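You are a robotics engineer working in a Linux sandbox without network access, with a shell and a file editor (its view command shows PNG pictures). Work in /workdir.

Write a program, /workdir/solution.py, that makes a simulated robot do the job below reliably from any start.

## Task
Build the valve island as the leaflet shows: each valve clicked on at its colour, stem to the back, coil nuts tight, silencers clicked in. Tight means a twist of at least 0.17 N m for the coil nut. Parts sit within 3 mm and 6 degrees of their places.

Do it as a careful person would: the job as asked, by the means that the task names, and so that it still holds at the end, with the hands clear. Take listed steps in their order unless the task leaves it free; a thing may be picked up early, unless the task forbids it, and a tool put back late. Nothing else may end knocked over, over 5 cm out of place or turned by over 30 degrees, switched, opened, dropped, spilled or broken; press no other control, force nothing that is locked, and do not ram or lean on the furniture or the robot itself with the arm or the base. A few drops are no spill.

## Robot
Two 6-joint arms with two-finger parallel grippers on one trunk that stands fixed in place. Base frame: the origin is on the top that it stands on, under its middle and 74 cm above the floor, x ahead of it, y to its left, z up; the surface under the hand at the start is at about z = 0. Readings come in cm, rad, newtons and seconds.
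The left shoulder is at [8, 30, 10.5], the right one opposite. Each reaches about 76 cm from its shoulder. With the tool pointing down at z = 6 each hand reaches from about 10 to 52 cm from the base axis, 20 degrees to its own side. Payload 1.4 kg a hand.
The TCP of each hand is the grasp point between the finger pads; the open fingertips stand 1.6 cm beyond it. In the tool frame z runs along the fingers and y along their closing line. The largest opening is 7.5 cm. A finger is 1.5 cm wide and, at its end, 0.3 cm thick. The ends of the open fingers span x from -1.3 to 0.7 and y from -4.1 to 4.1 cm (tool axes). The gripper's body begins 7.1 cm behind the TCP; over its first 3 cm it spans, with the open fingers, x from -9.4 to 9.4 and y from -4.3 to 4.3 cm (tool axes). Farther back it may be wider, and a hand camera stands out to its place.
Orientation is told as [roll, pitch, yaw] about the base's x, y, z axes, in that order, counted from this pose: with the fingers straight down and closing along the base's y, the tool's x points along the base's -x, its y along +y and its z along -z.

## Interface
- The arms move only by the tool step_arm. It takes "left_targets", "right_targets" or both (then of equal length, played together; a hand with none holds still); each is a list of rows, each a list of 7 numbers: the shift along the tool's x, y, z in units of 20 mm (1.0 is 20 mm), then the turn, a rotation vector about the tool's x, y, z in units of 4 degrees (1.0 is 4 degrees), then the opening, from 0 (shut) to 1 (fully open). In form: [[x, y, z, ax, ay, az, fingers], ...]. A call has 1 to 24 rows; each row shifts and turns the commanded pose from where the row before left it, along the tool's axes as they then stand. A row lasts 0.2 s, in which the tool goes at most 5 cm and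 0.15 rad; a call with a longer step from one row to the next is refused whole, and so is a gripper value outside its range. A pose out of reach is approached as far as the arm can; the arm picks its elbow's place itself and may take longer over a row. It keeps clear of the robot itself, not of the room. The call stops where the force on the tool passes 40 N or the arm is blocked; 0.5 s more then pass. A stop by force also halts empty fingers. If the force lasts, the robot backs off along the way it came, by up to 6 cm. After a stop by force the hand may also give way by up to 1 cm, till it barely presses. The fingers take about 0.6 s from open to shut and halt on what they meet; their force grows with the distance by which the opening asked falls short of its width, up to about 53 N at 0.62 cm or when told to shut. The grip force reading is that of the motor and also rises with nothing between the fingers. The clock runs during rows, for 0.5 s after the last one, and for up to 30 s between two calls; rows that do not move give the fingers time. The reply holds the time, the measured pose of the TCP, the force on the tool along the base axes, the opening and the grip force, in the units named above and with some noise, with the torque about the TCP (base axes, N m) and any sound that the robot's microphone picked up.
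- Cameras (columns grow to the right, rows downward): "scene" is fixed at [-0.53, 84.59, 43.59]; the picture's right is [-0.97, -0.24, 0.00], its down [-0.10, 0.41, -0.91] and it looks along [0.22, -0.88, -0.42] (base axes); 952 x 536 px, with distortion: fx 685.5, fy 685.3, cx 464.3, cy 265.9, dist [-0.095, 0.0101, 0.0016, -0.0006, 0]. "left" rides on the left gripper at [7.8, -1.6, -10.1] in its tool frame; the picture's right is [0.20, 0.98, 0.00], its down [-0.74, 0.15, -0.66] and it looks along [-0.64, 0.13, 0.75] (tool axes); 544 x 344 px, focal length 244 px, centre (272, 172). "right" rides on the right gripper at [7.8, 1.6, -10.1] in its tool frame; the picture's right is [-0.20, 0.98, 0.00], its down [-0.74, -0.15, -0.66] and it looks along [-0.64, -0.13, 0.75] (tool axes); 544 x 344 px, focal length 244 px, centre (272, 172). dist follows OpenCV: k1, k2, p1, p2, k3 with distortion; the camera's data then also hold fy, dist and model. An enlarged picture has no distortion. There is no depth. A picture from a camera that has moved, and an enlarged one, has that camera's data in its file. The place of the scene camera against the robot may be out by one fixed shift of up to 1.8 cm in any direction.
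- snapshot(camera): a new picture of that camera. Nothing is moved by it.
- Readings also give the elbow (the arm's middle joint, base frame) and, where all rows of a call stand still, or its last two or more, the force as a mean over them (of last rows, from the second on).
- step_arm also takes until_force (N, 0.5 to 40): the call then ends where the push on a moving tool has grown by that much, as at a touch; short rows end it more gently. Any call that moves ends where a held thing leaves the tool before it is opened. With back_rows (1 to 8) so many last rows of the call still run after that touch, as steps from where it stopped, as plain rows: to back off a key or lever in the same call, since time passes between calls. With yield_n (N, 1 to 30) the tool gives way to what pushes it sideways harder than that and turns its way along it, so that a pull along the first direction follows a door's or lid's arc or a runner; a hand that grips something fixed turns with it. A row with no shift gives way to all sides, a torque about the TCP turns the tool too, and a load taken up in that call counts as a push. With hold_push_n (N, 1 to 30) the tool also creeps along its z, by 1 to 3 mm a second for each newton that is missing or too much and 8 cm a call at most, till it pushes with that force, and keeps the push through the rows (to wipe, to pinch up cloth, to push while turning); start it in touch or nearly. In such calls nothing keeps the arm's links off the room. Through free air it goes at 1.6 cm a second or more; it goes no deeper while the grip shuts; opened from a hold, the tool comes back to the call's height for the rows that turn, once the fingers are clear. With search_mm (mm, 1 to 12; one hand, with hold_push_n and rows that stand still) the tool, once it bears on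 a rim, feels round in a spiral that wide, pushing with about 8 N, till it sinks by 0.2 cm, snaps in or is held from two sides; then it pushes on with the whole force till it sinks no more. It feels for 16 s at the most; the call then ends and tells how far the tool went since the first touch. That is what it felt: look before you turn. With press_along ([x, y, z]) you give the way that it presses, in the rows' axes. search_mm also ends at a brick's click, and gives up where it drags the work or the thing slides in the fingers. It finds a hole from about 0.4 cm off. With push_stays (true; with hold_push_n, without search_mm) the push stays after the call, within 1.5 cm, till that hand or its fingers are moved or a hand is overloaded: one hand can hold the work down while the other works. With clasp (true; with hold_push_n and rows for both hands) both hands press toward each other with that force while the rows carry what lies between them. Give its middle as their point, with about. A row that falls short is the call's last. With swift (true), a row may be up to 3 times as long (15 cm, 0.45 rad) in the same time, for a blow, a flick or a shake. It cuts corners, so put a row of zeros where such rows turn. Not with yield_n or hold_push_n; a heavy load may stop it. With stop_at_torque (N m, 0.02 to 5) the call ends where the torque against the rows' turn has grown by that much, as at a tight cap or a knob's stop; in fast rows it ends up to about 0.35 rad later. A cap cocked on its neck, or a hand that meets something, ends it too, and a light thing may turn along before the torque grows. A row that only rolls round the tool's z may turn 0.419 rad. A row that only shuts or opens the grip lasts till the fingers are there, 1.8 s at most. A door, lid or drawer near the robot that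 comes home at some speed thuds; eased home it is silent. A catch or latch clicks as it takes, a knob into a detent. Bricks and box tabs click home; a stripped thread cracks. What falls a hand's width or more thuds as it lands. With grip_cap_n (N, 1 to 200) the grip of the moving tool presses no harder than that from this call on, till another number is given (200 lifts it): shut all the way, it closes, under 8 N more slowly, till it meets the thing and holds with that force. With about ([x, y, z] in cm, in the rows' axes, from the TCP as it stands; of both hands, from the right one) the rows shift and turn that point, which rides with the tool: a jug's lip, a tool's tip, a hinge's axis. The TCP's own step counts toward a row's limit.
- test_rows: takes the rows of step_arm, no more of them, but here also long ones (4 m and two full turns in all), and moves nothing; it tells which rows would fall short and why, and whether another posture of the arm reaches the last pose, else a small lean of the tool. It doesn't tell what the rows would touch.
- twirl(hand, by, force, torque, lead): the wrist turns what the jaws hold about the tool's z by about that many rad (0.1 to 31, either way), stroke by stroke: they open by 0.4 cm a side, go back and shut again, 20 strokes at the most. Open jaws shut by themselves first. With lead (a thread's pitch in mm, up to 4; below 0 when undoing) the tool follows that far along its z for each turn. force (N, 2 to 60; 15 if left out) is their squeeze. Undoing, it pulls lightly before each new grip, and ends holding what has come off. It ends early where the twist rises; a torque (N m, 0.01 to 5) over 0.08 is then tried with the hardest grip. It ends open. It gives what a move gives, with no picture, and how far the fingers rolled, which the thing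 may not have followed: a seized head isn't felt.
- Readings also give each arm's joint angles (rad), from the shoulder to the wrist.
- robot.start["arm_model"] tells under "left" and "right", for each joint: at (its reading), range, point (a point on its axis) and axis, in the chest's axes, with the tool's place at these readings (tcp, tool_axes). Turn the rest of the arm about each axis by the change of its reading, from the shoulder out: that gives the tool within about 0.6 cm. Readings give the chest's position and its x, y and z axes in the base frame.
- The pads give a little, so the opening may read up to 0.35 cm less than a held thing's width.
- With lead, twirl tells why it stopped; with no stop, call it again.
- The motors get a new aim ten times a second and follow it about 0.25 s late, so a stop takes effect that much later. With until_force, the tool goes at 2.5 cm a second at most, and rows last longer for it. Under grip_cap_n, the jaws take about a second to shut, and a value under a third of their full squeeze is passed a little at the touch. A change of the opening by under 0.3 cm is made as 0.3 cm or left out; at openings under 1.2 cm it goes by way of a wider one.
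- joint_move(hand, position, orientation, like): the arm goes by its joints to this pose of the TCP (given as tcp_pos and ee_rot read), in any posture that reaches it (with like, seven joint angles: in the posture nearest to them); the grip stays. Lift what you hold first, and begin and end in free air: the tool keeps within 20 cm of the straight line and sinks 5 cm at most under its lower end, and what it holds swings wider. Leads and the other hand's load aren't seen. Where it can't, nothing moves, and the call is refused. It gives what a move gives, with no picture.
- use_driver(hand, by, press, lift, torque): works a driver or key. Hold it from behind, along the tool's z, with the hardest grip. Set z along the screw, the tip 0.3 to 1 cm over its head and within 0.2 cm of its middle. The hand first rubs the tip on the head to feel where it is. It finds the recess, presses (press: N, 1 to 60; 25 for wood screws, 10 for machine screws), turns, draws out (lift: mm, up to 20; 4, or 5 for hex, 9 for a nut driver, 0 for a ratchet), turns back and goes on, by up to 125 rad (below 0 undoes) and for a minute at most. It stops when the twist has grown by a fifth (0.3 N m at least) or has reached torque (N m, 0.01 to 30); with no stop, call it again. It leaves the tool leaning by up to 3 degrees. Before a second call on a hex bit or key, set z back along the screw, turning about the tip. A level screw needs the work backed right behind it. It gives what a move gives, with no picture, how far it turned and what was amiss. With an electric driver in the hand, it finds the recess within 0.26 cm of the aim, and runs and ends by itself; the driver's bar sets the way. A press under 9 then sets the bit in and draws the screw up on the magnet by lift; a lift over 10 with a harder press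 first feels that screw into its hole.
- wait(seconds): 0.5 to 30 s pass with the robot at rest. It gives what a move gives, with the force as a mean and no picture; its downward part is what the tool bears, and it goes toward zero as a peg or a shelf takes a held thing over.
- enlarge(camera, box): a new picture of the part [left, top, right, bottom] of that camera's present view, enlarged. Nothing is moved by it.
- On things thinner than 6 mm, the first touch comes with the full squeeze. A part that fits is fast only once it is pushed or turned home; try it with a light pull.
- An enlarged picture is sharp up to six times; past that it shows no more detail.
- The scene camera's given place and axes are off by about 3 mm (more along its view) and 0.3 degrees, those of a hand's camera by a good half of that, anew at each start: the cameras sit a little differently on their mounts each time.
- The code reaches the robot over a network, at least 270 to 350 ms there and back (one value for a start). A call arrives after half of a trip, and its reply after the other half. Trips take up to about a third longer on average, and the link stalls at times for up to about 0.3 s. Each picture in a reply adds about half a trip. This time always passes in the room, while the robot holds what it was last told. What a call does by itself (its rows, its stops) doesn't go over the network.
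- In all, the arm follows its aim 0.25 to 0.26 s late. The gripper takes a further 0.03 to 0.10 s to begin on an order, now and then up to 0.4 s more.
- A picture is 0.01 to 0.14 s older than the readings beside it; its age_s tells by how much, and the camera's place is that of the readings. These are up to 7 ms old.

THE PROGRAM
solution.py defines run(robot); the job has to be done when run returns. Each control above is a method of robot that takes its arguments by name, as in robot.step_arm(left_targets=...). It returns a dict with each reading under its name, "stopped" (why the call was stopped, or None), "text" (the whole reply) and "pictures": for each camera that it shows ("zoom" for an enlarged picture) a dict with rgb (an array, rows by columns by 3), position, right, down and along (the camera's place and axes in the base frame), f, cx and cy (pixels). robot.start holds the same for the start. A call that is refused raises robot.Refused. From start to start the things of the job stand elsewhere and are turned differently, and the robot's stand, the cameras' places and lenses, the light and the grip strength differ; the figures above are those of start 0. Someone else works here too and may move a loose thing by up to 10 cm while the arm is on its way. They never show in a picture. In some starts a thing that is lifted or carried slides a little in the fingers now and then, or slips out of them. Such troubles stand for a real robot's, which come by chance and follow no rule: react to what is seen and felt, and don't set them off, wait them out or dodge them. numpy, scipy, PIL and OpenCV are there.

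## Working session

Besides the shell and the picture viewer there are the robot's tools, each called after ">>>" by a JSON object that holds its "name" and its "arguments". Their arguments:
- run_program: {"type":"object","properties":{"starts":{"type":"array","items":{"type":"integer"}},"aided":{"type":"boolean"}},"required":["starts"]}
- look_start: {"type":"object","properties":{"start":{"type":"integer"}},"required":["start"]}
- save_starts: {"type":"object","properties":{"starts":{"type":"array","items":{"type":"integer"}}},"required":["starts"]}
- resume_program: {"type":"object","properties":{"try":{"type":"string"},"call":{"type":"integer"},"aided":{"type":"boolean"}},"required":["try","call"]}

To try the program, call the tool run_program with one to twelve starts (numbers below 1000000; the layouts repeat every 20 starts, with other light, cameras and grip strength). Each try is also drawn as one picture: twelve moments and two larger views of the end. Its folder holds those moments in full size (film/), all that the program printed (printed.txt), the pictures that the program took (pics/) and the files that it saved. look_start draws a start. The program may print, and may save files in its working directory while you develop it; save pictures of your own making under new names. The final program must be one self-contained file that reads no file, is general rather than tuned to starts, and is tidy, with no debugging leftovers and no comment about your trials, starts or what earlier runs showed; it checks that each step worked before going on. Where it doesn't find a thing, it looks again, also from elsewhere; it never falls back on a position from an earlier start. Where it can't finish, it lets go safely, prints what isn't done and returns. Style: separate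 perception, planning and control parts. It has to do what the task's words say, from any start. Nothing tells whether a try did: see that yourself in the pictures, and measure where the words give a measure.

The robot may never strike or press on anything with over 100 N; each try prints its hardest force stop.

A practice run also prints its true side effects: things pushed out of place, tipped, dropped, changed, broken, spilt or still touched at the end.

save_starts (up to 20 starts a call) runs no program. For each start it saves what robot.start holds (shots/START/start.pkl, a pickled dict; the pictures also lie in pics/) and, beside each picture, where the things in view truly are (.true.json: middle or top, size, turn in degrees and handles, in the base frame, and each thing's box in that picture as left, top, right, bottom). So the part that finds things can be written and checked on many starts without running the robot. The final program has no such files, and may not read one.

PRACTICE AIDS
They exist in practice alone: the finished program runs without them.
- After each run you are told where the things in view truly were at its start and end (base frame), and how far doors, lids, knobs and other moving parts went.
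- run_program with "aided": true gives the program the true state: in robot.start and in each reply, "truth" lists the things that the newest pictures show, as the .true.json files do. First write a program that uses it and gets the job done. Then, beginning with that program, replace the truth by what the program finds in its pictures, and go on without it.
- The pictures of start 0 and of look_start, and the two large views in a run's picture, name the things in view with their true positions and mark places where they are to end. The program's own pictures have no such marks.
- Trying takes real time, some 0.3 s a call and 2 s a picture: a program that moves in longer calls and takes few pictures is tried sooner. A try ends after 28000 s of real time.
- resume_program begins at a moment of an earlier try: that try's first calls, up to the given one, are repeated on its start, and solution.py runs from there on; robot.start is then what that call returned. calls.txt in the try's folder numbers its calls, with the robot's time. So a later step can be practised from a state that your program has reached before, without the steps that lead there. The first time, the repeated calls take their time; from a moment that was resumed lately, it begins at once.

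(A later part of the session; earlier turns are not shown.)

```bash
cd /workdir; cat src/g_planning.py
```

```text
# ======================================================================================
# Planning: room for the hand, routes, viewpoints, and grasps with the regrasps between them
# ======================================================================================

PARKED = np.array([-0.8, -0.15, 1.55, 1.35, 1.57, 0.8])
READY = np.array([0.0, -0.1, 1.7, 1.35, 1.57, 0.0])
ROUTE_CLEARANCE, JOINT_MARGIN = 1.5, 0.06
LEAST_GAP, REGRASP_COST = 0.7, 2.5
SHUT, STRADDLE = 0.4, 1.8
NUT_GRIP, STROKE_STEP = 0.45, 0.05


def carried(poses, points):
    """Points of a body at each of many poses."""
    return points @ poses[..., :3, :3].swapaxes(-1, -2) + poses[..., None, :3, 3]


def balls(points, radius):
    """Rows of x, y, z and radius."""
    return np.c_[points, np.full(len(points), radius)]


@functools.lru_cache
def hand_balls(hand, opening):
    """Balls that cover a hand, in the tool's frame."""
    parts = [balls(PALM.solids[0].skin(1.6), 0.5), balls([(-4.4, 0, z) for z in (-11, -14, -17)], 3.6)]
    lens = np.array([8.7, -1.8 if hand == "left" else 1.8, -10.9])
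    parts += [balls([lens], 2.0), balls(np.linspace((-1.4, 0, -12), lens, 8), 1.1)]
    for sign, finger in FINGERS.items():
        tip, blade, root = finger.solids
        for points, radius in ((np.vstack([tip.corners, tip.skin(0.55)]), 0.0), (blade.skin(1.1), 0.25), (root.skin(1.5), 0.4)):
            parts.append(balls(points + Y * sign * opening / 2, radius))
    return np.vstack(parts)


class Room:
    """How much room a hand has among the things of the scene and the robot's own body."""

    def __init__(self, scene, hand, postures, without=None):
        self.scene, self.hand, self.calibration = scene, hand, scene.calibration
        self.chain = self.calibration.chains[hand]
        self.bodies = [(shape, inverse(pose)) for shape, pose in scene.bodies(without) + [(TRUNK, np.eye(4))]]
        other = HANDS[1 - HANDS.index(hand)]
        chain, q = self.calibration.chains[other], postures[other]
        shoulder, elbow, fore, wrist = chain.joints(q)
        self.robot = np.vstack([balls([chain.base, self.chain.base], 10.6), balls(np.linspace(shoulder, elbow, 7), 5.2),
                                balls(np.linspace(elbow, fore, 7), 8.0),
                                balls([wrist, *moved(chain.forward(q), [(-4, 0, -7), (0, 0, -2), (7, 0, -11)])], 6.5)])

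    def at_points(self, points, radii=0.0):
        """Distances of points, or of balls, from everything but the table; they count up to 3 cm."""
        room = np.full(len(points), 3.0) + radii
        if self.scene.manifold_shape is not None:
            room = np.minimum(room, self.scene.clutter.distance(points) - 0.2)
        for shape, into in self.bodies:
            local = moved(into, points)
            close = np.maximum(shape.low - local, local - shape.high).max(1) < room
            if close.any():
                room[close] = np.minimum(room[close], shape.distance(local[close]))
        return room - radii

    def around(self, q, opening, load=None):
        """For each posture, the hand's distance from things and its height above the table."""
        cover = hand_balls(self.hand, round(opening, 1))
        if load is not None:
            cover = np.vstack([cover, balls(load, 0.1)])
        points, radii = carried(self.calibration.tool(self.hand, q), cover[:, :3]), cover[:, 3]
        things = self.at_points(points.reshape(-1, 3), np.tile(radii, len(q))).reshape(len(q), -1).min(1)
        joints = self.chain.joints(q)
        wrist = np.stack([joints[:, 2], joints[:, 3], joints[:, 3] + self.chain.wrist_axes(q)[:, :, 0] * 5], axis=1)
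        things = np.minimum(things, self.at_points(wrist.reshape(-1, 3), 4.0).reshape(-1, 3).min(1))
        some = (radii > 1) | (np.arange(len(radii)) % 4 == 0)
        robot = self._from_robot(q, np.concatenate([points[:, some], wrist], axis=1), np.r_[radii[some], 4.5, 3.5, 3.8])
        return np.minimum(things, robot), (points[..., 2] - radii).min(1)

    def _from_robot(self, q, points, radii):
        """For each posture, the distance of its balls from the robot itself, and from postures that the robot has barred."""
        joints = self.chain.joints(q)
        upper_arm = np.linspace(joints[:, 0], joints[:, 1], 7, axis=1)
        middles = np.concatenate([upper_arm, np.broadcast_to(self.robot[:, :3], (len(q), len(self.robot), 3))], axis=1)
        gaps = np.linalg.norm(points[:, :, None] - middles[:, None], axis=3) - np.r_[[4.8] * 7, self.robot[:, 3]]
        barred = [12 * np.abs(q - posture).max(1) - 2 for posture in self.chain.barred]
        return np.min([(gaps.min(2) - radii).min(1), *barred], axis=0)

    def clearance(self, q, opening, load=None):
        return np.minimum(*self.around(np.atleast_2d(q), opening, load))

    def joint_margin(self, tools, rise):
        """How far the joints stay from their limits at tool poses, and on rising from them."""
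        return np.minimum(*(self.chain.margin(self.calibration.posture(self.hand, frame(Z * up) @ tools)) for up in (0, rise)))

    def _raised(self, q, up, back):
        T = self.chain.forward(q)
        q = self.chain.backward(shifted(T, up * Z - back * unit((T[:3, 3] - self.chain.base) * (1, 1, 0))))
        return np.clip(q, self.chain.limits[:, 0] + 0.04, self.chain.limits[:, 1] - 0.04)

    def _spare(self, path, opening, load):
        """The least room that is to spare on a path; near its ends less is asked for."""
        q = np.vstack([np.linspace(a, b, 2 + int(np.abs(b - a).max() / 0.04)) for a, b in zip(path, path[1:])])
        room = self.clearance(q, opening, load)
        along = np.r_[0, np.cumsum(np.linalg.norm(np.diff(self.chain.forward(q)[:, :3, 3], axis=0), axis=1))]
        asked = np.minimum(room[0] + 0.2 * along, room[-1] + 0.2 * (along[-1] - along)) - 0.25
        return (room - np.minimum(asked, ROUTE_CLEARANCE)).min()

    def route(self, start, end, opening, load=None):
        """Postures that lead clear of everything from one posture to another, or None."""
        lifts = [(0, 0), (3, 0), (6, 0), (9, 0), (13, 0), (3, 5), (8, 5), (13, 8), (18, 12)]
        firsts, lasts = ([self._raised(q, *lift) for lift in lifts] for q in (start, end))
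        paths = [np.array([start, a, b, end]) for a in firsts for b in lasts]
        paths.sort(key=lambda path: np.linalg.norm(np.diff(path[:, :4], axis=0), axis=1).sum())
        paths += [np.array([start, a, READY, b, end]) for a in firsts[2::2] for b in lasts[2::2]]
        best = (-0.8, None)
        for path in paths:
            spare = self._spare(path, opening, load)
            if spare >= 0:
                return path[1:]
            best = max(best, (spare, path[1:]), key=lambda pair: pair[0])
        return best[1]

    def viewpoint(self, q_now, points, distance, random, normals=None, opening=0.4):
        """A posture from which the camera sees points well, from the side of their normals. Returns its worth too."""
        count, mount = 3000, self.calibration.mount(self.hand)
        yaw, pitch, roll = random.uniform((-math.pi, -0.6, -0.4), (math.pi, 0.6, 0.4), (count, 3)).T
        tools = np.tile(np.eye(4), (count, 1, 1))
        tools[:, :3, :3] = about(2, yaw) @ about(1, pitch) @ about(0, roll) @ TOOL_DOWN
        sights = np.c_[random.uniform((-0.4, -0.5), (0.4, -0.25), (count, 2)), np.ones(count)]
        sights *= distance * random.uniform(0.85, 1.3, (count, 1)) / np.linalg.norm(sights, axis=1, keepdims=True)
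        tools[:, :3, 3] = points.mean(0) - (tools[:, :3, :3] @ moved(mount, sights)[..., None])[..., 0]
        q = self.calibration.posture(self.hand, tools)
        reached = (self.chain.margin(q) > JOINT_MARGIN) & (tools[:, 2, 3] > 5)
        q, tools = q[reached], tools[reached]
        offsets = points - (tools @ mount)[:, None, :3, 3]
        local, ranges = offsets @ (tools @ mount)[:, :3, :3], np.linalg.norm(offsets, axis=2)
        rays = offsets / ranges[..., None]
        worth = (np.abs(local[..., :2]) < local[..., 2:] * (1.05, 0.66)).all(2) * distance / ranges
        if normals is None:
            worth = worth * ramp(-rays[..., 2], 0.3, 0.8) * (1 - 0.3 * ramp(-rays[..., 2], 0.9, 0.97))
        else:
            worth = worth * ramp(-(rays * normals).sum(2), 0.2, 0.5)
        effort = 0.04 * np.abs(q - q_now).sum(1)
        best = (0.0, None)
        for i in np.argsort(effort - worth.mean(1))[:80]:
            if worth[i].mean() - effort[i] > best[0] and self.clearance(q[i], opening)[0] > 2:
                bodies = hand_bodies(tools[i], opening) + self.scene.bodies()
                seen = cast(bodies, (tools[i] @ mount)[:3, 3], rays[i])[0] > ranges[i] - 0.3
                best = max(best, ((worth[i] * seen).mean() - effort[i], q[i]), key=lambda pair: pair[0])
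        return best


@functools.lru_cache
def grasps_of(kind):
    """All grasps of a kind of part: the tool's pose in the part's frame, the width gripped, and a cost."""
    poses, widths, costs = [], [], []
    for point, axis, width, depths, aside in kind.pinches:
        hand = hand_balls("left", round(width + LEAST_GAP, 1))
        endwise = axis[2] != 0
        closings = (axis,) if kind.round and not endwise else (axis, -axis)
        steps = range(1 if kind.round and endwise else 48)
        for closing, step, depth, side in itertools.product(closings, steps, depths, sorted({-aside, 0, aside})):
            z = rotation(axis * step * 7.5 * DEG) @ (X if endwise else -Z)
            x = np.cross(closing, z)
            T = frame(point + (depth - FINGER_TIP) * z + side * x, np.c_[x, closing, z])
            if (kind.shape.distance(moved(T, hand[:, :3])) - hand[:, 3]).min() > 0.2:
                poses.append(T)
                widths.append(width)
                costs.append(0.5 * (1 - depth / max(depths)) + 0.3 * (width > 4) + 0.6 * (side != 0))
    return np.array(poses), np.array(widths), np.array(costs)


class Place:
    """Somewhere that a part may be, and how far the hand must be able to rise there; a seat has its y on the manifold."""

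    def __init__(self, pose, rise, y=None):
        self.pose, self.rise, self.y, self.final = pose, rise, y, y is not None


def rise_over(kind, pose):
    """How far the hand must rise for its fingertips to clear a part."""
    return np.ptp(moved(pose, kind.shape.corners)[:, 2]) + 1.5


class Move:
    """One carry: which hand takes which part with what tool pose and width, and where the part goes."""

    def __init__(self, part, hand, tool, width, place, put, cost):
        self.part, self.hand, self.tool, self.width = part, hand, tool, width
        self.place, self.put, self.cost = place, put, cost


class Carrying:
    """Plans how one part gets to one of its goals, if need be by way of free spots on the table.

    A node is one hand in one grasp with the part at one place. Nodes are costed roughly in bulk, and checked
    for room only when the cheapest chain of carries uses them. The slant is a further cost on the directions of
    the tool's axes, which brings about other grasps than those that have led to trouble.
    """

    def __init__(self, scene, part, goals, slant, spots=(), width=None):
        self.scene, self.part = scene, part
        self.grasps, self.widths, self.grasp_costs = grasps_of(part.kind)
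        if part.grip is not None:
            self.grasps = np.concatenate([self.grasps, inverse(part.grip)[None]])
            self.widths, self.grasp_costs = np.r_[self.widths, width], np.r_[self.grasp_costs, 1.0]
        self.rooms = {hand: Room(scene, hand, dict.fromkeys(HANDS, PARKED), part) for hand in HANDS}
        self.places, self.nodes = [], []
        self._add([Place(part.pose, rise_over(part.kind, part.pose))])
        self._add(goals)
        for rest, period in part.kind.rests[part.kind is SILENCER:part.kind.usual] if len(spots) else ():
            yaws = np.arange(0, FULL, 20 * DEG) if period else [0.0]
            rise = rise_over(part.kind, rest)
            self._add([Place(frame(spot, about(2, yaw)) @ rest, rise) for spot in spots for yaw in yaws])
        self.place, self.hand, self.grasp, self.tool, self.cost = (np.concatenate(a) for a in zip(*self.nodes))
        self.key = self.hand * len(self.grasps) + self.grasp
        self.cost += (self.tool[:, :3, :3] * slant).sum((1, 2)) + np.linalg.norm(slant, axis=0).sum()
        self.final = np.array([place.final for place in self.places])[self.place]
        self.checked = np.zeros(len(self.cost), bool)

    def _add(self, places):
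        """Adds the nodes of places that differ only by a shift and a yaw."""
        first, final, kind = len(self.places), places[0].final, self.part.kind
        self.places += places
        local = (kind.alike[:, None] @ self.grasps).reshape(-1, 4, 4)
        grasp = np.tile(np.arange(len(self.grasps)), len(kind.alike))
        tools = places[0].pose @ local
        cover = hand_balls("left", 3.0)
        lowest = (tools[:, 2, :3] @ cover[:, :3].T + tools[:, 2, 3:] - cover[:, 3]).min(1)
        tilt = np.arccos(np.clip(-tools[:, 2, 2], -1, 1))
        keep = (lowest > 0.04) & (np.abs(tools[:, 2, 1]) < 0.2) & (tilt < (kind.seat.tilt if final else 1.05))
        cost = (self.grasp_costs[grasp] + (1.5 if final else 0.6) * tilt + 2 * np.abs(tools[:, 2, 1]))[keep]
        tools = np.array([place.pose for place in places])[:, None] @ local[keep]
        if final:
            cost = cost + 0.3 * (1 + tools[..., 0, 0]) + 2 * np.maximum(0, -tools[..., 2, 0] - 0.35)
        for number, hand in enumerate(HANDS):
            margin = self.rooms[hand].joint_margin(tools, places[0].rise)
            place, index = np.nonzero(margin > JOINT_MARGIN)
            self.nodes.append((first + place, np.full(len(place), number), grasp[keep][index], tools[place, index],
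                               (cost + 3 * np.maximum(0, 0.25 - margin))[place, index]))

    def _check(self, node):
        hand, place = HANDS[self.hand[node]], self.places[self.place[node]]
        room, q = self.rooms[hand], self.scene.calibration.posture(hand, self.tool[node])
        things, table = (a[0] for a in room.around(q[None], self.widths[self.grasp[node]] + LEAST_GAP))
        if self.place[node] and not place.final:
            things = min(things, room.at_points(moved(place.pose, self.part.kind.shape.skin)).min() - 1)
        self.checked[node] = True
        self.cost[node] += np.inf if things < 0.1 else 2.5 * max(0, 0.7 - things) + 4 * max(0, 0.25 - table)

    def _cheapest(self, held):
        """The nodes of the cheapest chain: take, put, take, put and so on; a held part is not taken first."""
        start, between_ = self.place == 0, (self.place > 0) & ~self.final
        putting = np.where(self.final, self.cost, np.inf)
        for _ in range(4):
            onward = np.full(2 * len(self.grasps), np.inf)
            np.minimum.at(onward, self.key, putting)
            taking = self.cost + onward[self.key]
            leaving = np.full(len(self.places), np.inf)
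            np.minimum.at(leaving, self.place, taking)
            putting = np.where(between_, self.cost + REGRASP_COST + leaving[self.place], putting)
        choice, chain = np.where(start, taking, np.inf) if held is None else np.where(held, putting, np.inf), []
        if not np.isfinite(choice.min(initial=np.inf)):
            return np.inf, []
        total = choice.min()
        while not (chain and self.final[chain[-1]]):
            chain.append(node := int(choice.argmin()))
            if (len(chain) + (held is not None)) % 2:
                choice = np.where(self.key == self.key[node], putting, np.inf)
            else:
                choice = np.where(self.place == self.place[node], taking, np.inf)
        return total, chain

    def _solve(self, held=None):
        for _ in range(600):
            total, chain = self._cheapest(held)
            if self.checked[chain].all():
                return total, chain
            for node in chain:
                if not self.checked[node]:
                    self._check(node)
        return np.inf, []

    def first_move(self):
        for node in np.flatnonzero(self.place == 0):
            self._check(node)
        total, chain = self._solve()
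        return self._move(*chain[:2], total) if chain else None

    def move_of_held(self, hand):
        """Where the part goes next from the grip that a hand has on it."""
        total, chain = self._solve(self.key == (HANDS.index(hand) + 1) * len(self.grasps) - 1)
        return self._move(chain[0], chain[0], total) if chain else None

    def _move(self, take, put, total):
        return Move(self.part, HANDS[self.hand[take]], self.tool[take], self.widths[self.grasp[take]],
                    self.places[self.place[put]], self.tool[put], total)


def free_spots(scene, part, random, count=14):
    """Spots of bare table, well spread, where a part can be set down and taken again."""
    x, y = np.meshgrid(np.arange(11.0, 44, 1.5), scene.manifold[1, 3] + np.arange(-27.0, 27, 1.5))
    spots = np.c_[x.ravel(), y.ravel(), np.zeros(x.size)]
    room = Room(scene, HANDS[0], dict.fromkeys(HANDS, PARKED), part)
    ring = np.vstack([about(2, np.arange(8) * math.pi / 4) @ X * radius for radius in (1.5, 4)]) + Z * 0.5
    spots = spots[room.at_points((spots[:, None] + ring).reshape(-1, 3)).reshape(len(spots), -1).min(1) > 1.5]
    chosen = list(spots[random.permutation(len(spots))[:1]])
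    while 0 < len(chosen) < min(count, len(spots)):
        chosen.append(spots[np.linalg.norm(spots[:, None] - chosen, axis=2).min(1).argmax()])
    return chosen


def plan_move(scene, parts, goals, random, variety):
    """The first carry of the cheapest way to bring one of the parts to one of the goals, or None."""
    def cheapest(moves):
        return min(filter(None, moves), key=lambda move: move.cost, default=None)

    slant = random.normal(0, 0.15, (3, 3)) * variety
    direct = cheapest(Carrying(scene, part, goals, slant).first_move() for part in parts)
    if direct and direct.cost < REGRASP_COST + 2:
        return direct
    return cheapest(Carrying(scene, part, goals, slant, free_spots(scene, part, random)).first_move() for part in parts)


def plan_held(scene, part, hand, width, goals, random):
    """The carry for a part that is in a hand already, or None."""
    return Carrying(scene, part, goals, np.zeros((3, 3)), free_spots(scene, part, random), width).move_of_held(hand)


def plan_lay_down(scene, part, hand, tool, random):
    """A carry that lays a held part on the nearest bare table just as it hangs, or None."""
    room, pose = Room(scene, hand, dict.fromkeys(HANDS, PARKED)), tool @ part.grip
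    lowest = min(moved(pose, part.kind.shape.corners)[:, 2].min(), tool[2, 3] - FINGER_TIP)
    for shift in sorted(free_spots(scene, part, random, 40) - np.r_[pose[:2, 3], lowest], key=np.linalg.norm):
        put = shifted(tool, shift)
        q = scene.calibration.posture(hand, put)
        if room.joint_margin(put, 4) > 0 and room.around(q[None], FULL_OPENING)[0][0] > 0:
            return Move(part, hand, tool, None, Place(shifted(pose, shift), rise_over(part.kind, pose)), put, 0)
    return None


def adapted(scene, move):
    """A move with its end made to suit the grip that the hand truly has, or None if it then lacks room."""
    put = nearest_tool(move.part.kind, move.place.pose, move.part.grip, move.put)
    room = Room(scene, move.hand, dict.fromkeys(HANDS, PARKED))
    things, table = room.around(scene.calibration.posture(move.hand, put)[None], move.width + LEAST_GAP)
    if room.joint_margin(put, move.place.rise) < JOINT_MARGIN / 3 or things[0] < -0.1 or table[0] < -0.35:
        return None
    return Move(move.part, move.hand, move.tool, move.width, move.place, put, move.cost)


def seat_pose(scene, kind, y, above=0.0):
    return scene.manifold @ kind.seated(y, above)


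def seat_of(scene, kind, y):
    """Where a part is let go at a station or port; the place's rise takes it just clear of what it goes over."""
    return Place(seat_pose(scene, kind, y, kind.seat.drop), kind.seat.entry - kind.seat.drop + 1.0, y)


def nearest_tool(kind, pose, grip, near):
    """The tool pose that has a held part at a pose: of those that are alike, the nearest to another."""
    if kind.round:
        R = (inverse(pose) @ near @ grip)[:3, :3]
        return pose @ turned(Z * math.atan2(R[1, 0] - R[0, 1], R[0, 0] + R[1, 1])) @ inverse(grip)
    return min(pose @ kind.alike @ inverse(grip), key=lambda tool: separation(tool, near)[1])


def upright_tools(pose, tip, yaws):
    """Tool poses that point down along a pose's z, with the fingertips at a height above its origin."""
    return np.array([pose @ frame(Z * (tip + FINGER_TIP), about(2, yaw) @ TOOL_DOWN) for yaw in yaws])


def turnable(scene, hand, tools):
    """Which tool poses a hand can take, leaning by no more than a grip on a nut allows."""
    calibration, chain = scene.calibration, scene.calibration.chains[hand]
    q = calibration.leaning_posture(hand, tools)
    upright = (calibration.tool(hand, q)[:, :3, 2] * tools[:, :3, 2]).sum(1) > math.cos(3.5 * DEG)
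    return upright & (chain.margin(q) > 0.02) & (np.abs(q[:, 5]) < chain.limits[5, 1] - 0.12)


def plan_stroke(scene, hand, y):
    """The yaws, clockwise, of the longest stroke that a hand can give the nut at a station."""
    yaws = np.arange(FULL, -FULL, -STROKE_STEP)
    runs, count = ndimage.label(turnable(scene, hand, upright_tools(seat_pose(scene, NUT, y), NUT_GRIP, yaws)))
    return max((yaws[runs == n + 1] for n in range(count)), key=len, default=yaws[:0])


def plan_first_stroke(scene, hand, y, tool):
    """Tool poses that turn a held nut clockwise about its stem, by up to half a turn."""
    seat = seat_pose(scene, NUT, y)
    tools = seat @ np.array([turned(-Z * angle) for angle in np.arange(0, HALF, STROKE_STEP)]) @ inverse(seat) @ tool
    return tools[:max(1, np.cumprod(turnable(scene, hand, tools)).sum())]


def plan_nut_entry(scene, move):
    """The tool's pose for putting a held nut on: with room for a first stroke, and a view from the front or back."""
    seat, room = move.place.pose, Room(scene, move.hand, dict.fromkeys(HANDS, PARKED))
    tools = seat @ NUT.alike @ inverse(seat) @ move.put
    strokes = np.array([len(plan_first_stroke(scene, move.hand, move.place.y, tool)) for tool in tools]) * STROKE_STEP
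    worth = np.minimum(strokes, 1.6) + np.abs(tools[:, 0, 0]) - 0.2 * tools[:, 0, 0]
    return tools[np.argmax(worth + 40 * np.minimum(room.joint_margin(tools, move.place.rise), JOINT_MARGIN))]


def plan_press(scene, part, y):
    """The hand, tool pose and opening with which the fingertips best press on the top of a part at its seat."""
    kind, choices = part.kind, []
    opening = SHUT if kind.round else STRADDLE
    yaws = np.arange(0, FULL, 30 * DEG if kind.round else HALF)
    tools = upright_tools(seat_pose(scene, kind, y), kind.shape.solids[0].corners[:, 2].max(), yaws)
    for hand in HANDS:
        room = Room(scene, hand, dict.fromkeys(HANDS, PARKED), part)
        worth = np.minimum(room.joint_margin(tools, 5), 0.3 * room.clearance(scene.calibration.posture(hand, tools), opening))
        choices += [(min(w, 0.25) - 0.03 * T[0, 0], hand, T) for w, T in zip(worth, tools) if w > 0.02]
    return max(choices, key=lambda choice: choice[0], default=(0, None, None))[1:] + (opening,)


def search_places(scene, near):
    """Places to look at for a part that is missing: round where it was last, then all over the table."""
    around = [] if near is None else [near * (1, 1, 0) + 9 * way for way in (0 * X, Y, -Y, X, -X)]
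    return around + [moved(scene.manifold, (x, y, 0)) for y in (0, 20, -20, 33, -33) for x in (15, -7)]


def manifold_views(scene, hand):
    """Postures high over the manifold, much like those in which the hand will work on it."""
    chain, side = scene.calibration.chains[hand], 1 if hand == "left" else -1
    tools = [scene.manifold @ frame((x, side * y, 15), about(2, side * yaw) @ TOOL_DOWN)
             for x, y, yaw in ((-2, 9, 0.5), (-2, 0, 0), (-3, -6, -0.5))]
    return [q for q in chain.backward(np.array(tools)) if chain.margin(q) > 0.02]
```

```bash
cd /workdir; cat src/h_control.py src/i_skills.py
```

```text
# ======================================================================================
# Control: moving an arm whose joints are soft and have friction
# ======================================================================================


class Trouble(Exception):
    """A step did not go as planned."""


class Friction:
    """How far each joint's aim leads it at rest: a bias, plus a band in the direction that it last moved."""

    BANDS = np.array([0.005, 0.016, 0.017, 0.018, 0.011, 0.013])

    def __init__(self):
        self.state = np.c_[np.zeros(6), self.BANDS]
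        self.covariance = np.array([np.diag([0.3 * b, 0.3 * b]) ** 2 for b in self.BANDS])

    def lead(self, sides):
        return self.state[:, 0] + sides * self.state[:, 1]

    def side(self, lead):
        return np.clip((lead - self.state[:, 0]) / self.state[:, 1], -1, 1)

    def learn(self, lead, sides, sliding, travel):
        for j, band in enumerate(self.BANDS):
            change = min(travel, 0.5) + 0.01
            P = self.covariance[j] + change * np.diag([0.4 * band, 0.2 * band]) ** 2
            row = np.array([1, sides[j]])
            miss = lead[j] - row @ self.state[j]
            if abs(sides[j]) == 1 and (sliding[j] or miss * sides[j] > 0):
                gain = P @ row / (row @ P @ row + 0.0007 ** 2)
                self.state[j] += gain * miss
                P = P - np.outer(gain, row @ P)
            self.state[j, 1] = np.clip(self.state[j, 1], 0.4 * band, 2 * band)
            self.covariance[j] = P


class Arm:
    """One arm. Postures are readings of the joints; poses are true poses, as far as they are known."""

    def __init__(self, robot, hand, calibration):
        self.robot, self.hand, self.calibration = robot, hand, calibration
        self.chain, self.friction = calibration.chains[hand], Friction()
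        self.opening, self.clicked, self.in_step = FULL_OPENING, False, True
        self.aim, self.trim = read_pose(robot.start, hand), np.eye(4)
        self._read(robot.start)

    def _read(self, reply):
        self.reply = reply
        self.q = self.chain.backward(read_pose(reply, self.hand))
        self.width, self.twist = reply[self.hand + "_width"], reply[self.hand + "_torque"][2]
        self.clicked = self.clicked or "snap" in reply["text"] or "click" in reply["text"]

    @property
    def pose(self):
        return self.trim @ self.calibration.tool(self.hand, self.q)

    def posture(self, T):
        return self.calibration.leaning_posture(self.hand, inverse(self.trim) @ T)

    def trim_by(self, shot):
        """Takes the tool's pose from a shot, for as long as the hand stays near."""
        self.trim = shot.tool @ inverse(self.calibration.tool(self.hand, shot.q))

    def _rows(self, aims):
        """The rows that lead from the commanded pose through others."""
        steps = [to_step(inverse(before) @ after) for before, after in zip([self.aim, *aims], aims)]
        return {self.hand + "_targets": [
            [*(step[:3] / 2).tolist(), *(step[3:] / (4 * DEG)).tolist(), self.opening / FULL_OPENING] for step in steps]}

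    def _play(self, aims, **options):
        """Plays commanded poses, one row each."""
        for first in range(0, len(aims), 24):
            part = aims[first:first + 24]
            reply = self.robot.step_arm(**self._rows(part), **options)
            self._read(reply)
            self.aim = part[-1]
            if reply["stopped"] or "out of reach" in reply["text"]:
                self.aim, self.in_step = self.chain.forward(self.q), False
                raise Trouble("the %s arm was stopped: %s" % (self.hand, reply["stopped"] or "out of reach"))

    def _test(self, aims):
        """Asks the robot whether commanded poses keep clear of itself, and notes the first that does not."""
        aims = aims[::-1][::len(aims) // 24 + 1][::-1]
        short = re.search(r"row (\d+): the arm would meet", self.robot.test_rows(**self._rows(aims))["text"])
        if short:
            self.chain.barred.append(self.chain.backward(aims[int(short[1]) - 1]))
            raise Trouble("the %s arm would meet the robot" % self.hand)

    def get_in_step(self):
        """Makes the commanded pose known again, after a stop has changed it. The hand must be in free air."""
        if not self.in_step:
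            position, orientation = self.reply[self.hand + "_tcp_pos"], self.reply[self.hand + "_ee_rot"]
            aim = read_pose(self.reply, self.hand)
            try:
                self._read(self.robot.joint_move(hand=self.hand, position=position, orientation=orientation))
            except self.robot.Refused:
                return
            self.aim, self.in_step = aim, True

    def _aims(self, postures):
        """Commanded poses for joint aims, with no step longer than a row may be."""
        aims = [self.aim]
        for T in self.chain.forward(np.clip(postures, self.chain.limits[:, 0] + 0.003, self.chain.limits[:, 1] - 0.003)):
            distance, angle = separation(aims[-1], T)
            count = int(max(distance / 4.6, angle / 0.14)) + 1
            aims += [between(aims[-1], T, k / count) for k in range(1, count + 1)]
        return aims[1:]

    def follow(self, path, speed, rest=0, free=True, test=False):
        """Goes through postures at a speed in cm a row, with the aims leading by the joints' friction.

        Rest is a number of still rows at the end; free tells that the hand touches nothing; test has the way tried first.
        """
        start, lead = self.q, self.chain.backward(self.aim) - self.q
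        path = eased(self.chain, np.vstack([start, path]), speed)
        sides, anchor, aims = 0.7 * self.friction.side(lead), start, []
        for q in path:
            moving = np.abs(q - anchor) > 0.0006
            sides, anchor = np.where(moving, np.sign(q - anchor), sides), np.where(moving, q, anchor)
            aims.append(q + self.friction.lead(sides))
        aims = self._aims(np.array(aims))
        if test:
            self._test(aims)
        self._play(aims + aims[-1:] * rest)
        if free and self.in_step:
            travel = np.abs(np.diff(np.vstack([start, path]), axis=0)).sum(0)
            sliding = ((self.q - start) * sides > 0.001) | (travel > 0.1)
            self.friction.learn(self.chain.backward(self.aim) - self.q, sides, sliding, travel.max())

    def line(self, T, speed=1.5, **options):
        """Goes straight to a pose."""
        start = self.pose
        self.follow(self.posture([between(start, T, s) for s in np.linspace(0, 1, 7)[1:]]), speed, **options)

    def settle(self, T, within, tries=6):
        """Works the tool to a pose that is near, in pulses that just overcome the joints' friction."""
        for _ in range(tries):
            start, error, way = self.q, self.posture(T) - self.q, T[:3, 3] - self.pose[:3, 3]
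            if np.linalg.norm(way * (1, 1, 0.3)) < within and np.abs(error[3:]).max() < 0.012:
                return
            slope = self.chain.slope(start, np.zeros(3))
            error[3:] *= np.abs(error[3:]) > 0.008
            error[:3] = np.linalg.solve(slope[:3].T, way - error[3:] @ slope[3:])
            error[:3] *= np.abs(error[:3]) * np.linalg.norm(slope[:3], axis=1) > 0.02
            sides = np.sign(error)
            pulse = start + 0.7 * error + self.friction.lead(sides)
            self._play(self._aims(np.array([pulse] * 3 + [start + error + self.friction.lead(0)])))
            self.friction.learn(pulse - self.q, sides, (self.q - start) * sides > 0.001, 0.03)

    def press(self, T, force, point, rows=4):
        """Aims at a pose, and beyond it so far that a point of the tool presses with a force."""
        q = self.posture(T)
        push = self.chain.wind_up(q, force, point)
        aim = q + push + self.friction.lead(np.clip(push / 0.005, -1, 1))
        aims = self._aims(np.linspace(self.chain.backward(self.aim), aim, rows + 1)[1:])
        self._play(aims + aims[-1:])

    def relax(self):
        """Lets the joints' aims rest where the joints are."""
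        aims = np.linspace(self.chain.backward(self.aim), self.q + self.friction.lead(0), 4)[1:]
        self._play(self._aims(aims))

    def fingers(self, opening, force=None):
        self.opening = float(np.clip(opening, 0, FULL_OPENING))
        options = {} if force is None else {"grip_cap_n": force}
        self._play([self.aim] * 2, **options)


def eased(chain, path, speed):
    """Postures along a path, one a row, that start and end gently."""
    share = np.linspace(0, len(path) - 1, 8 * len(path))
    fine = np.array([np.interp(share, np.arange(len(path)), column) for column in path.T]).T
    steps = np.maximum(np.linalg.norm(np.diff(chain.forward(fine)[:, :3, 3], axis=0), axis=1),
                       25 * np.linalg.norm(np.diff(fine, axis=0), axis=1))
    along = np.r_[0, np.cumsum(steps + 1e-9)]
    count = int(along[-1] / speed) + min(4, 1 + int(2 * along[-1] / speed))
    pace = np.minimum(np.minimum(np.arange(count) + 1.5, count - np.arange(count)), 4)
    marks = np.cumsum(pace) / pace.sum() * along[-1]
    return np.array([np.interp(marks, along, column) for column in fine.T]).T


# ======================================================================================
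# Control: looking, travelling, taking and setting down
# ======================================================================================

SURVEY = np.array([[0.5, -0.3, 1.9, 1.4, 2.3, -1.8], [0.5, 0, 1.7, 1.3, 1.1, 1.8], [0.2, 0, 1.7, 1.3, 0.9, 1.6],
                   [0, -0.3, 1.9, 1.4, 1.2, 1.3], [-0.5, 0, 1.5, 1.3, 1.3, 1.3], [-0.6, -0.1, 1.7, 1.4, 1.1, 1.8]])
RISEN = np.array([0, 0, 1.55, 1.35, 1.57, 0])
TRAVEL_SPEED, EMPTY = 3.5, 0.7
FIRM_GRIP, SOFT_GRIP = 200, 14


class Worker:
    """The two arms with their cameras. One arm works at a time; the other is parked."""

    def __init__(self, robot):
        self.robot, self.calibration = robot, Calibration(robot.start)
        self.scene, self.random = Scene(self.calibration), np.random.default_rng(0)
        self.arms = {hand: Arm(robot, hand, self.calibration) for hand in HANDS}
        self.lenses = {hand: lens_of(robot.start["pictures"][hand]) for hand in HANDS}
        self.arm, self.balance, self.held = self.arms[HANDS[0]], {}, None

    def room(self, without=None):
        return Room(self.scene, self.arm.hand, {hand: arm.q for hand, arm in self.arms.items()}, without)

    def shoot(self, points=None):
        """Takes a picture; if points are given, one that is enlarged round them."""
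        hand = self.arm.hand
        if points is None:
            picture = self.robot.snapshot(camera=hand)["pictures"][hand]
        else:
            box = zoom_box(self.lenses[hand], moved(inverse(self.calibration.camera(hand, self.arm.q)), points))
            picture = self.robot.enlarge(camera=hand, box=box)["pictures"]["zoom"]
        shot = Shot(picture, hand, self.arm.width, self.calibration, self.balance.get(hand))
        if points is None:
            self.balance[hand] = shot.view.balance
        keep(shot, picture)  #dev
        return shot

    def use(self, hand):
        if hand != self.arm.hand:
            self.park()
            self.arm = self.arms[hand]

    def park(self):
        if np.abs(self.arm.q - PARKED).max() > 0.1:
            self.travel(PARKED)

    def travel(self, q, opening=None):
        """Takes the arm to a posture by a free route."""
        arm = self.arm
        load = None if self.held is None else moved(self.held.grip, self.held.kind.shape.skin)
        arm.get_in_step()
        arm.trim = np.eye(4)
        path = self.room().route(arm.q, q, max(arm.width, opening or 0), load)
        if path is None:
            raise Trouble("no free route")
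        if opening is not None:
            arm.opening = opening
        arm.follow(path, TRAVEL_SPEED, rest=1, test=True)

    def hover(self, hand, tool, rise, opening=None):
        """Takes a hand to a height above a tool pose."""
        self.use(hand)
        self.travel(self.calibration.leaning_posture(hand, shifted(tool, rise * Z)), opening)

    def rise(self, height):
        self.arm.line(shifted(self.arm.pose, height * Z), 1.0, rest=1, free=False)

    def look_at(self, points, distance, normals=None):
        """Takes a picture of points from the best viewpoint of either hand. Returns None if there is none."""
        views = []
        for hand, arm in self.arms.items():
            room = Room(self.scene, hand, dict.fromkeys(HANDS, PARKED))
            views.append((*room.viewpoint(arm.q, points, distance, self.random, normals), hand))
        _, q, hand = max(views, key=lambda view: view[0])
        if q is None:
            return None
        self.use(hand)
        self.travel(q, SHUT)
        shot = self.shoot()
        self.scene.sight_manifold(shot)
        return shot

    def _tour(self, postures, via):
        """Takes a picture in each posture; the arm comes and goes by way of another, and ends parked."""
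        self.arm.opening = SHUT
        self.arm.get_in_step()
        self.arm.follow(via[None], TRAVEL_SPEED)
        for q in postures:
            self.arm.follow(q[None], TRAVEL_SPEED, rest=1)
            yield self.shoot()
        self.arm.follow(np.array([via, PARKED]), TRAVEL_SPEED)

    def survey(self, jitter=0.0):
        """Looks over the table with both hands, calibrates them on the manifold and finds the parts."""
        scene, shots = self.scene, {}
        for hand, self.arm in self.arms.items():
            shots[hand] = list(self._tour(SURVEY + jitter * self.random.uniform(-1, 1, SURVEY.shape), RISEN))
        found = [hand for hand in HANDS if scene.find_manifold(shots[hand])]
        if not found:
            raise Trouble("the manifold was not found")
        for shot in sum((shots[hand] for hand in found), []):
            if shot.sighted is None:
                scene.sight_manifold(shot)
        for hand in sorted(HANDS, key=found.count):
            self.arm = self.arms[hand]
            for shot in self._tour(manifold_views(scene, hand), READY):
                shots[hand].append(shot)
                if hand in found:
                    scene.sight_manifold(shot)
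                elif scene.find_manifold([shot]):
                    found.append(hand)
        shots = sum((shots[hand] for hand in found), [])
        log("survey", found, [s.sighted is not None for s in shots])  #dev
        scene.search(shots, [GASKET])
        scene.find_rack(shots)
        for _ in range(2):
            scene.search(shots)
        scene.carve(shots)

    def find(self, kind):
        """Looks for a part that is missing, from ever new places."""
        scene, missing, shots = self.scene, self.scene.missing(kind), []
        near, fallen = scene.last_seen.pop(kind, (None, False))
        for place in search_places(scene, near):
            shot = self.look_at(place + CROSS * (7, 7, 0), 25)
            if shot is not None:
                shots = [shot] + shots[:2]
                scene.search(shots, [kind], near, fallen)
                log("find", kind.name, place, missing, scene.missing(kind))  #dev
                if scene.missing(kind) < missing:
                    scene.carve(shots)
                    return
        scene.last_seen[kind] = (near, True)
        raise Trouble("a %s was not found" % kind.name)

    def look_round(self, parts):
        """Looks again at parts and at the room round them, from two places each."""
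        for part in parts:
            shots = [self.look_at(part.middle + CROSS * (4, 4, 0), 20, np.array([unit(Z + way)])) for way in (
                self.random.uniform(-1, 1, 3) * (1, 1, 0) * np.array([[1], [-1]]))]
            self.scene.search(list(filter(None, shots)))
            self.scene.carve(filter(None, shots))
            self.locate(part)

    def read_label(self, coil):
        """Looks at the sides of a coil until it is plain which of them has the label."""
        for _ in range(6):
            if coil.label_known:
                return
            sides = coil.pose @ spins(4)[coil.label >= min(-1.5, coil.label.max() - 1.2)]
            shot = self.look_at((sides @ (-1.41, 0, COIL_HEIGHT / 2, 1))[:, :3], 15, -sides[:, :3, 0])
            if shot is not None:
                self.locate(coil)
            log("label", coil.label, math.degrees(math.atan2(coil.pose[1, 0], coil.pose[0, 0])) - 90, truth_of(coil))  #dev
        if not coil.label_known:
            raise Trouble("the label of a coil was not found")

    def locate(self, part):
        """Finds the pose of a part that lies under the hand."""
        shape = part.kind.shape
        shot = self.shoot(moved(part.pose, shape.middle + (shape.reach + 1.5) * CROSS))
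        others = self.scene.surroundings(shot, part)
        fit = fit_part(shot, shape, part.pose, resting_doubt(part.pose, 0.4, 6 * DEG), others)
        show(shot, fit, part.kind.name)  #dev
        if fit.quality < GOOD_PART:
            log("locate failed %.2f %.2f" % (fit.quality, fit.share), part.middle, truth_of(part))  #dev
            self.scene.forget(part, part.middle, part.mishaps > 0)
            raise Trouble("the %s is not where it was" % part.kind.name)
        part.pose, part.quality = fit.pose, fit.quality
        if part.kind is COIL:
            part.weigh_label(shot, others)

    def _opening(self, part, tool, width):
        """The widest opening for which there is room round a grasp."""
        room, q = self.room(part), self.calibration.posture(self.arm.hand, tool)[None]
        openings = np.minimum(width + np.array([2.0, 1.5, 1.1, LEAST_GAP]), FULL_OPENING)
        return next((opening for opening in openings if room.around(q, opening)[0][0] > 0.35), openings[-1])

    def take(self, move):
        """Goes over a part, makes sure of where it is, grips it and lifts it."""
        self.use(move.hand)
        arm, part = self.arm, move.part
        rise, grasp = rise_over(part.kind, part.pose), inverse(part.pose) @ move.tool
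        self.hover(move.hand, move.tool, rise, self._opening(part, move.tool, move.width))
        self.locate(part)
        tool = nearest_tool(part.kind, part.pose, inverse(grasp), move.tool)
        log("take", part.kind.name, move.hand, "shift", (tool - move.tool)[:3, 3], "tilt %d" % math.degrees(math.acos(-tool[2, 2])), "open %.1f" % arm.opening, "q %.2f" % part.quality, truth_of(part), "->", move.place.y)  #dev
        if separation(tool, move.tool)[0] > 0.8 or separation(tool, move.tool)[1] > 12 * DEG:
            raise Trouble("the %s has moved" % part.kind.name)
        arm.line(shifted(tool, rise * Z))
        arm.line(tool, 1.0, rest=1, test=True)
        arm.settle(tool, 0.15, tries=3)
        miss = (arm.pose - tool)[:3, 3]
        arm.fingers(0, SOFT_GRIP if part.kind is GASKET else FIRM_GRIP)
        log("  at grasp", miss, "width", arm.width, move.width, arm.reply[arm.hand + "_grasp_force"])  #dev
        if abs(arm.width - move.width + 0.1) > 0.4:
            part.mishaps += 1
            raise Trouble("the %s was not gripped well" % part.kind.name)
        part.grip, self.held = inverse(grasp), part
        self.rise(rise)
        self.see_grip()

    def see_grip(self, shot=None):
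        """Measures how the held part sits in the fingers."""
        part = self.held
        if self.arm.width < EMPTY:
            raise Trouble("the %s has slipped out" % part.kind.name)
        shot = shot or self.shoot(moved(self.arm.pose @ part.grip, part.kind.shape.middle + 1.3 * part.kind.shape.reach * CROSS))
        part.grip = self.scene.fit_held(shot, part)

    def release(self, pose, rise):
        """Lets go of the held part, which then lies at a pose, and rises."""
        arm, part = self.arm, self.held
        opening = min(self._opening(part, arm.pose, arm.width), arm.width + 1.5)
        part.pose, part.grip, self.held = pose, None, None
        arm.relax()
        arm.fingers(opening)
        self.rise(rise)

    def set_down(self, move):
        self.hover(move.hand, move.put, move.place.rise)
        self.see_grip()
        tool = nearest_tool(self.held.kind, move.place.pose, self.held.grip, move.put)
        self.arm.line(shifted(tool, -0.15 * Z), 0.8, rest=1, free=False)
        self.release(move.place.pose, move.place.rise)

    def lay_down(self):
        """Gets rid of the held part without dropping it."""
        move = plan_lay_down(self.scene, self.held, self.arm.hand, self.arm.pose, self.random)
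        if move is None:
            raise Trouble("there is no room to lay the %s down" % self.held.kind.name)
        self.set_down(move)
        self.scene.forget(move.part, move.part.middle, True)

    def recover(self):
        """After trouble: notes a part that has slipped out, frees empty fingers and gets into free air."""
        arm, part = self.arm, self.held
        if part is not None:
            arm.fingers(0)
            if arm.width < EMPTY:
                self.held = None
                self.scene.forget(part, moved(arm.pose @ part.grip, part.kind.body), True)
        elif arm.opening < SHUT:
            arm.fingers(arm.width + 1.2)
        if self.room().clearance(arm.q, arm.width)[0] < ROUTE_CLEARANCE:
            self.rise(4)
        arm.get_in_step()
```

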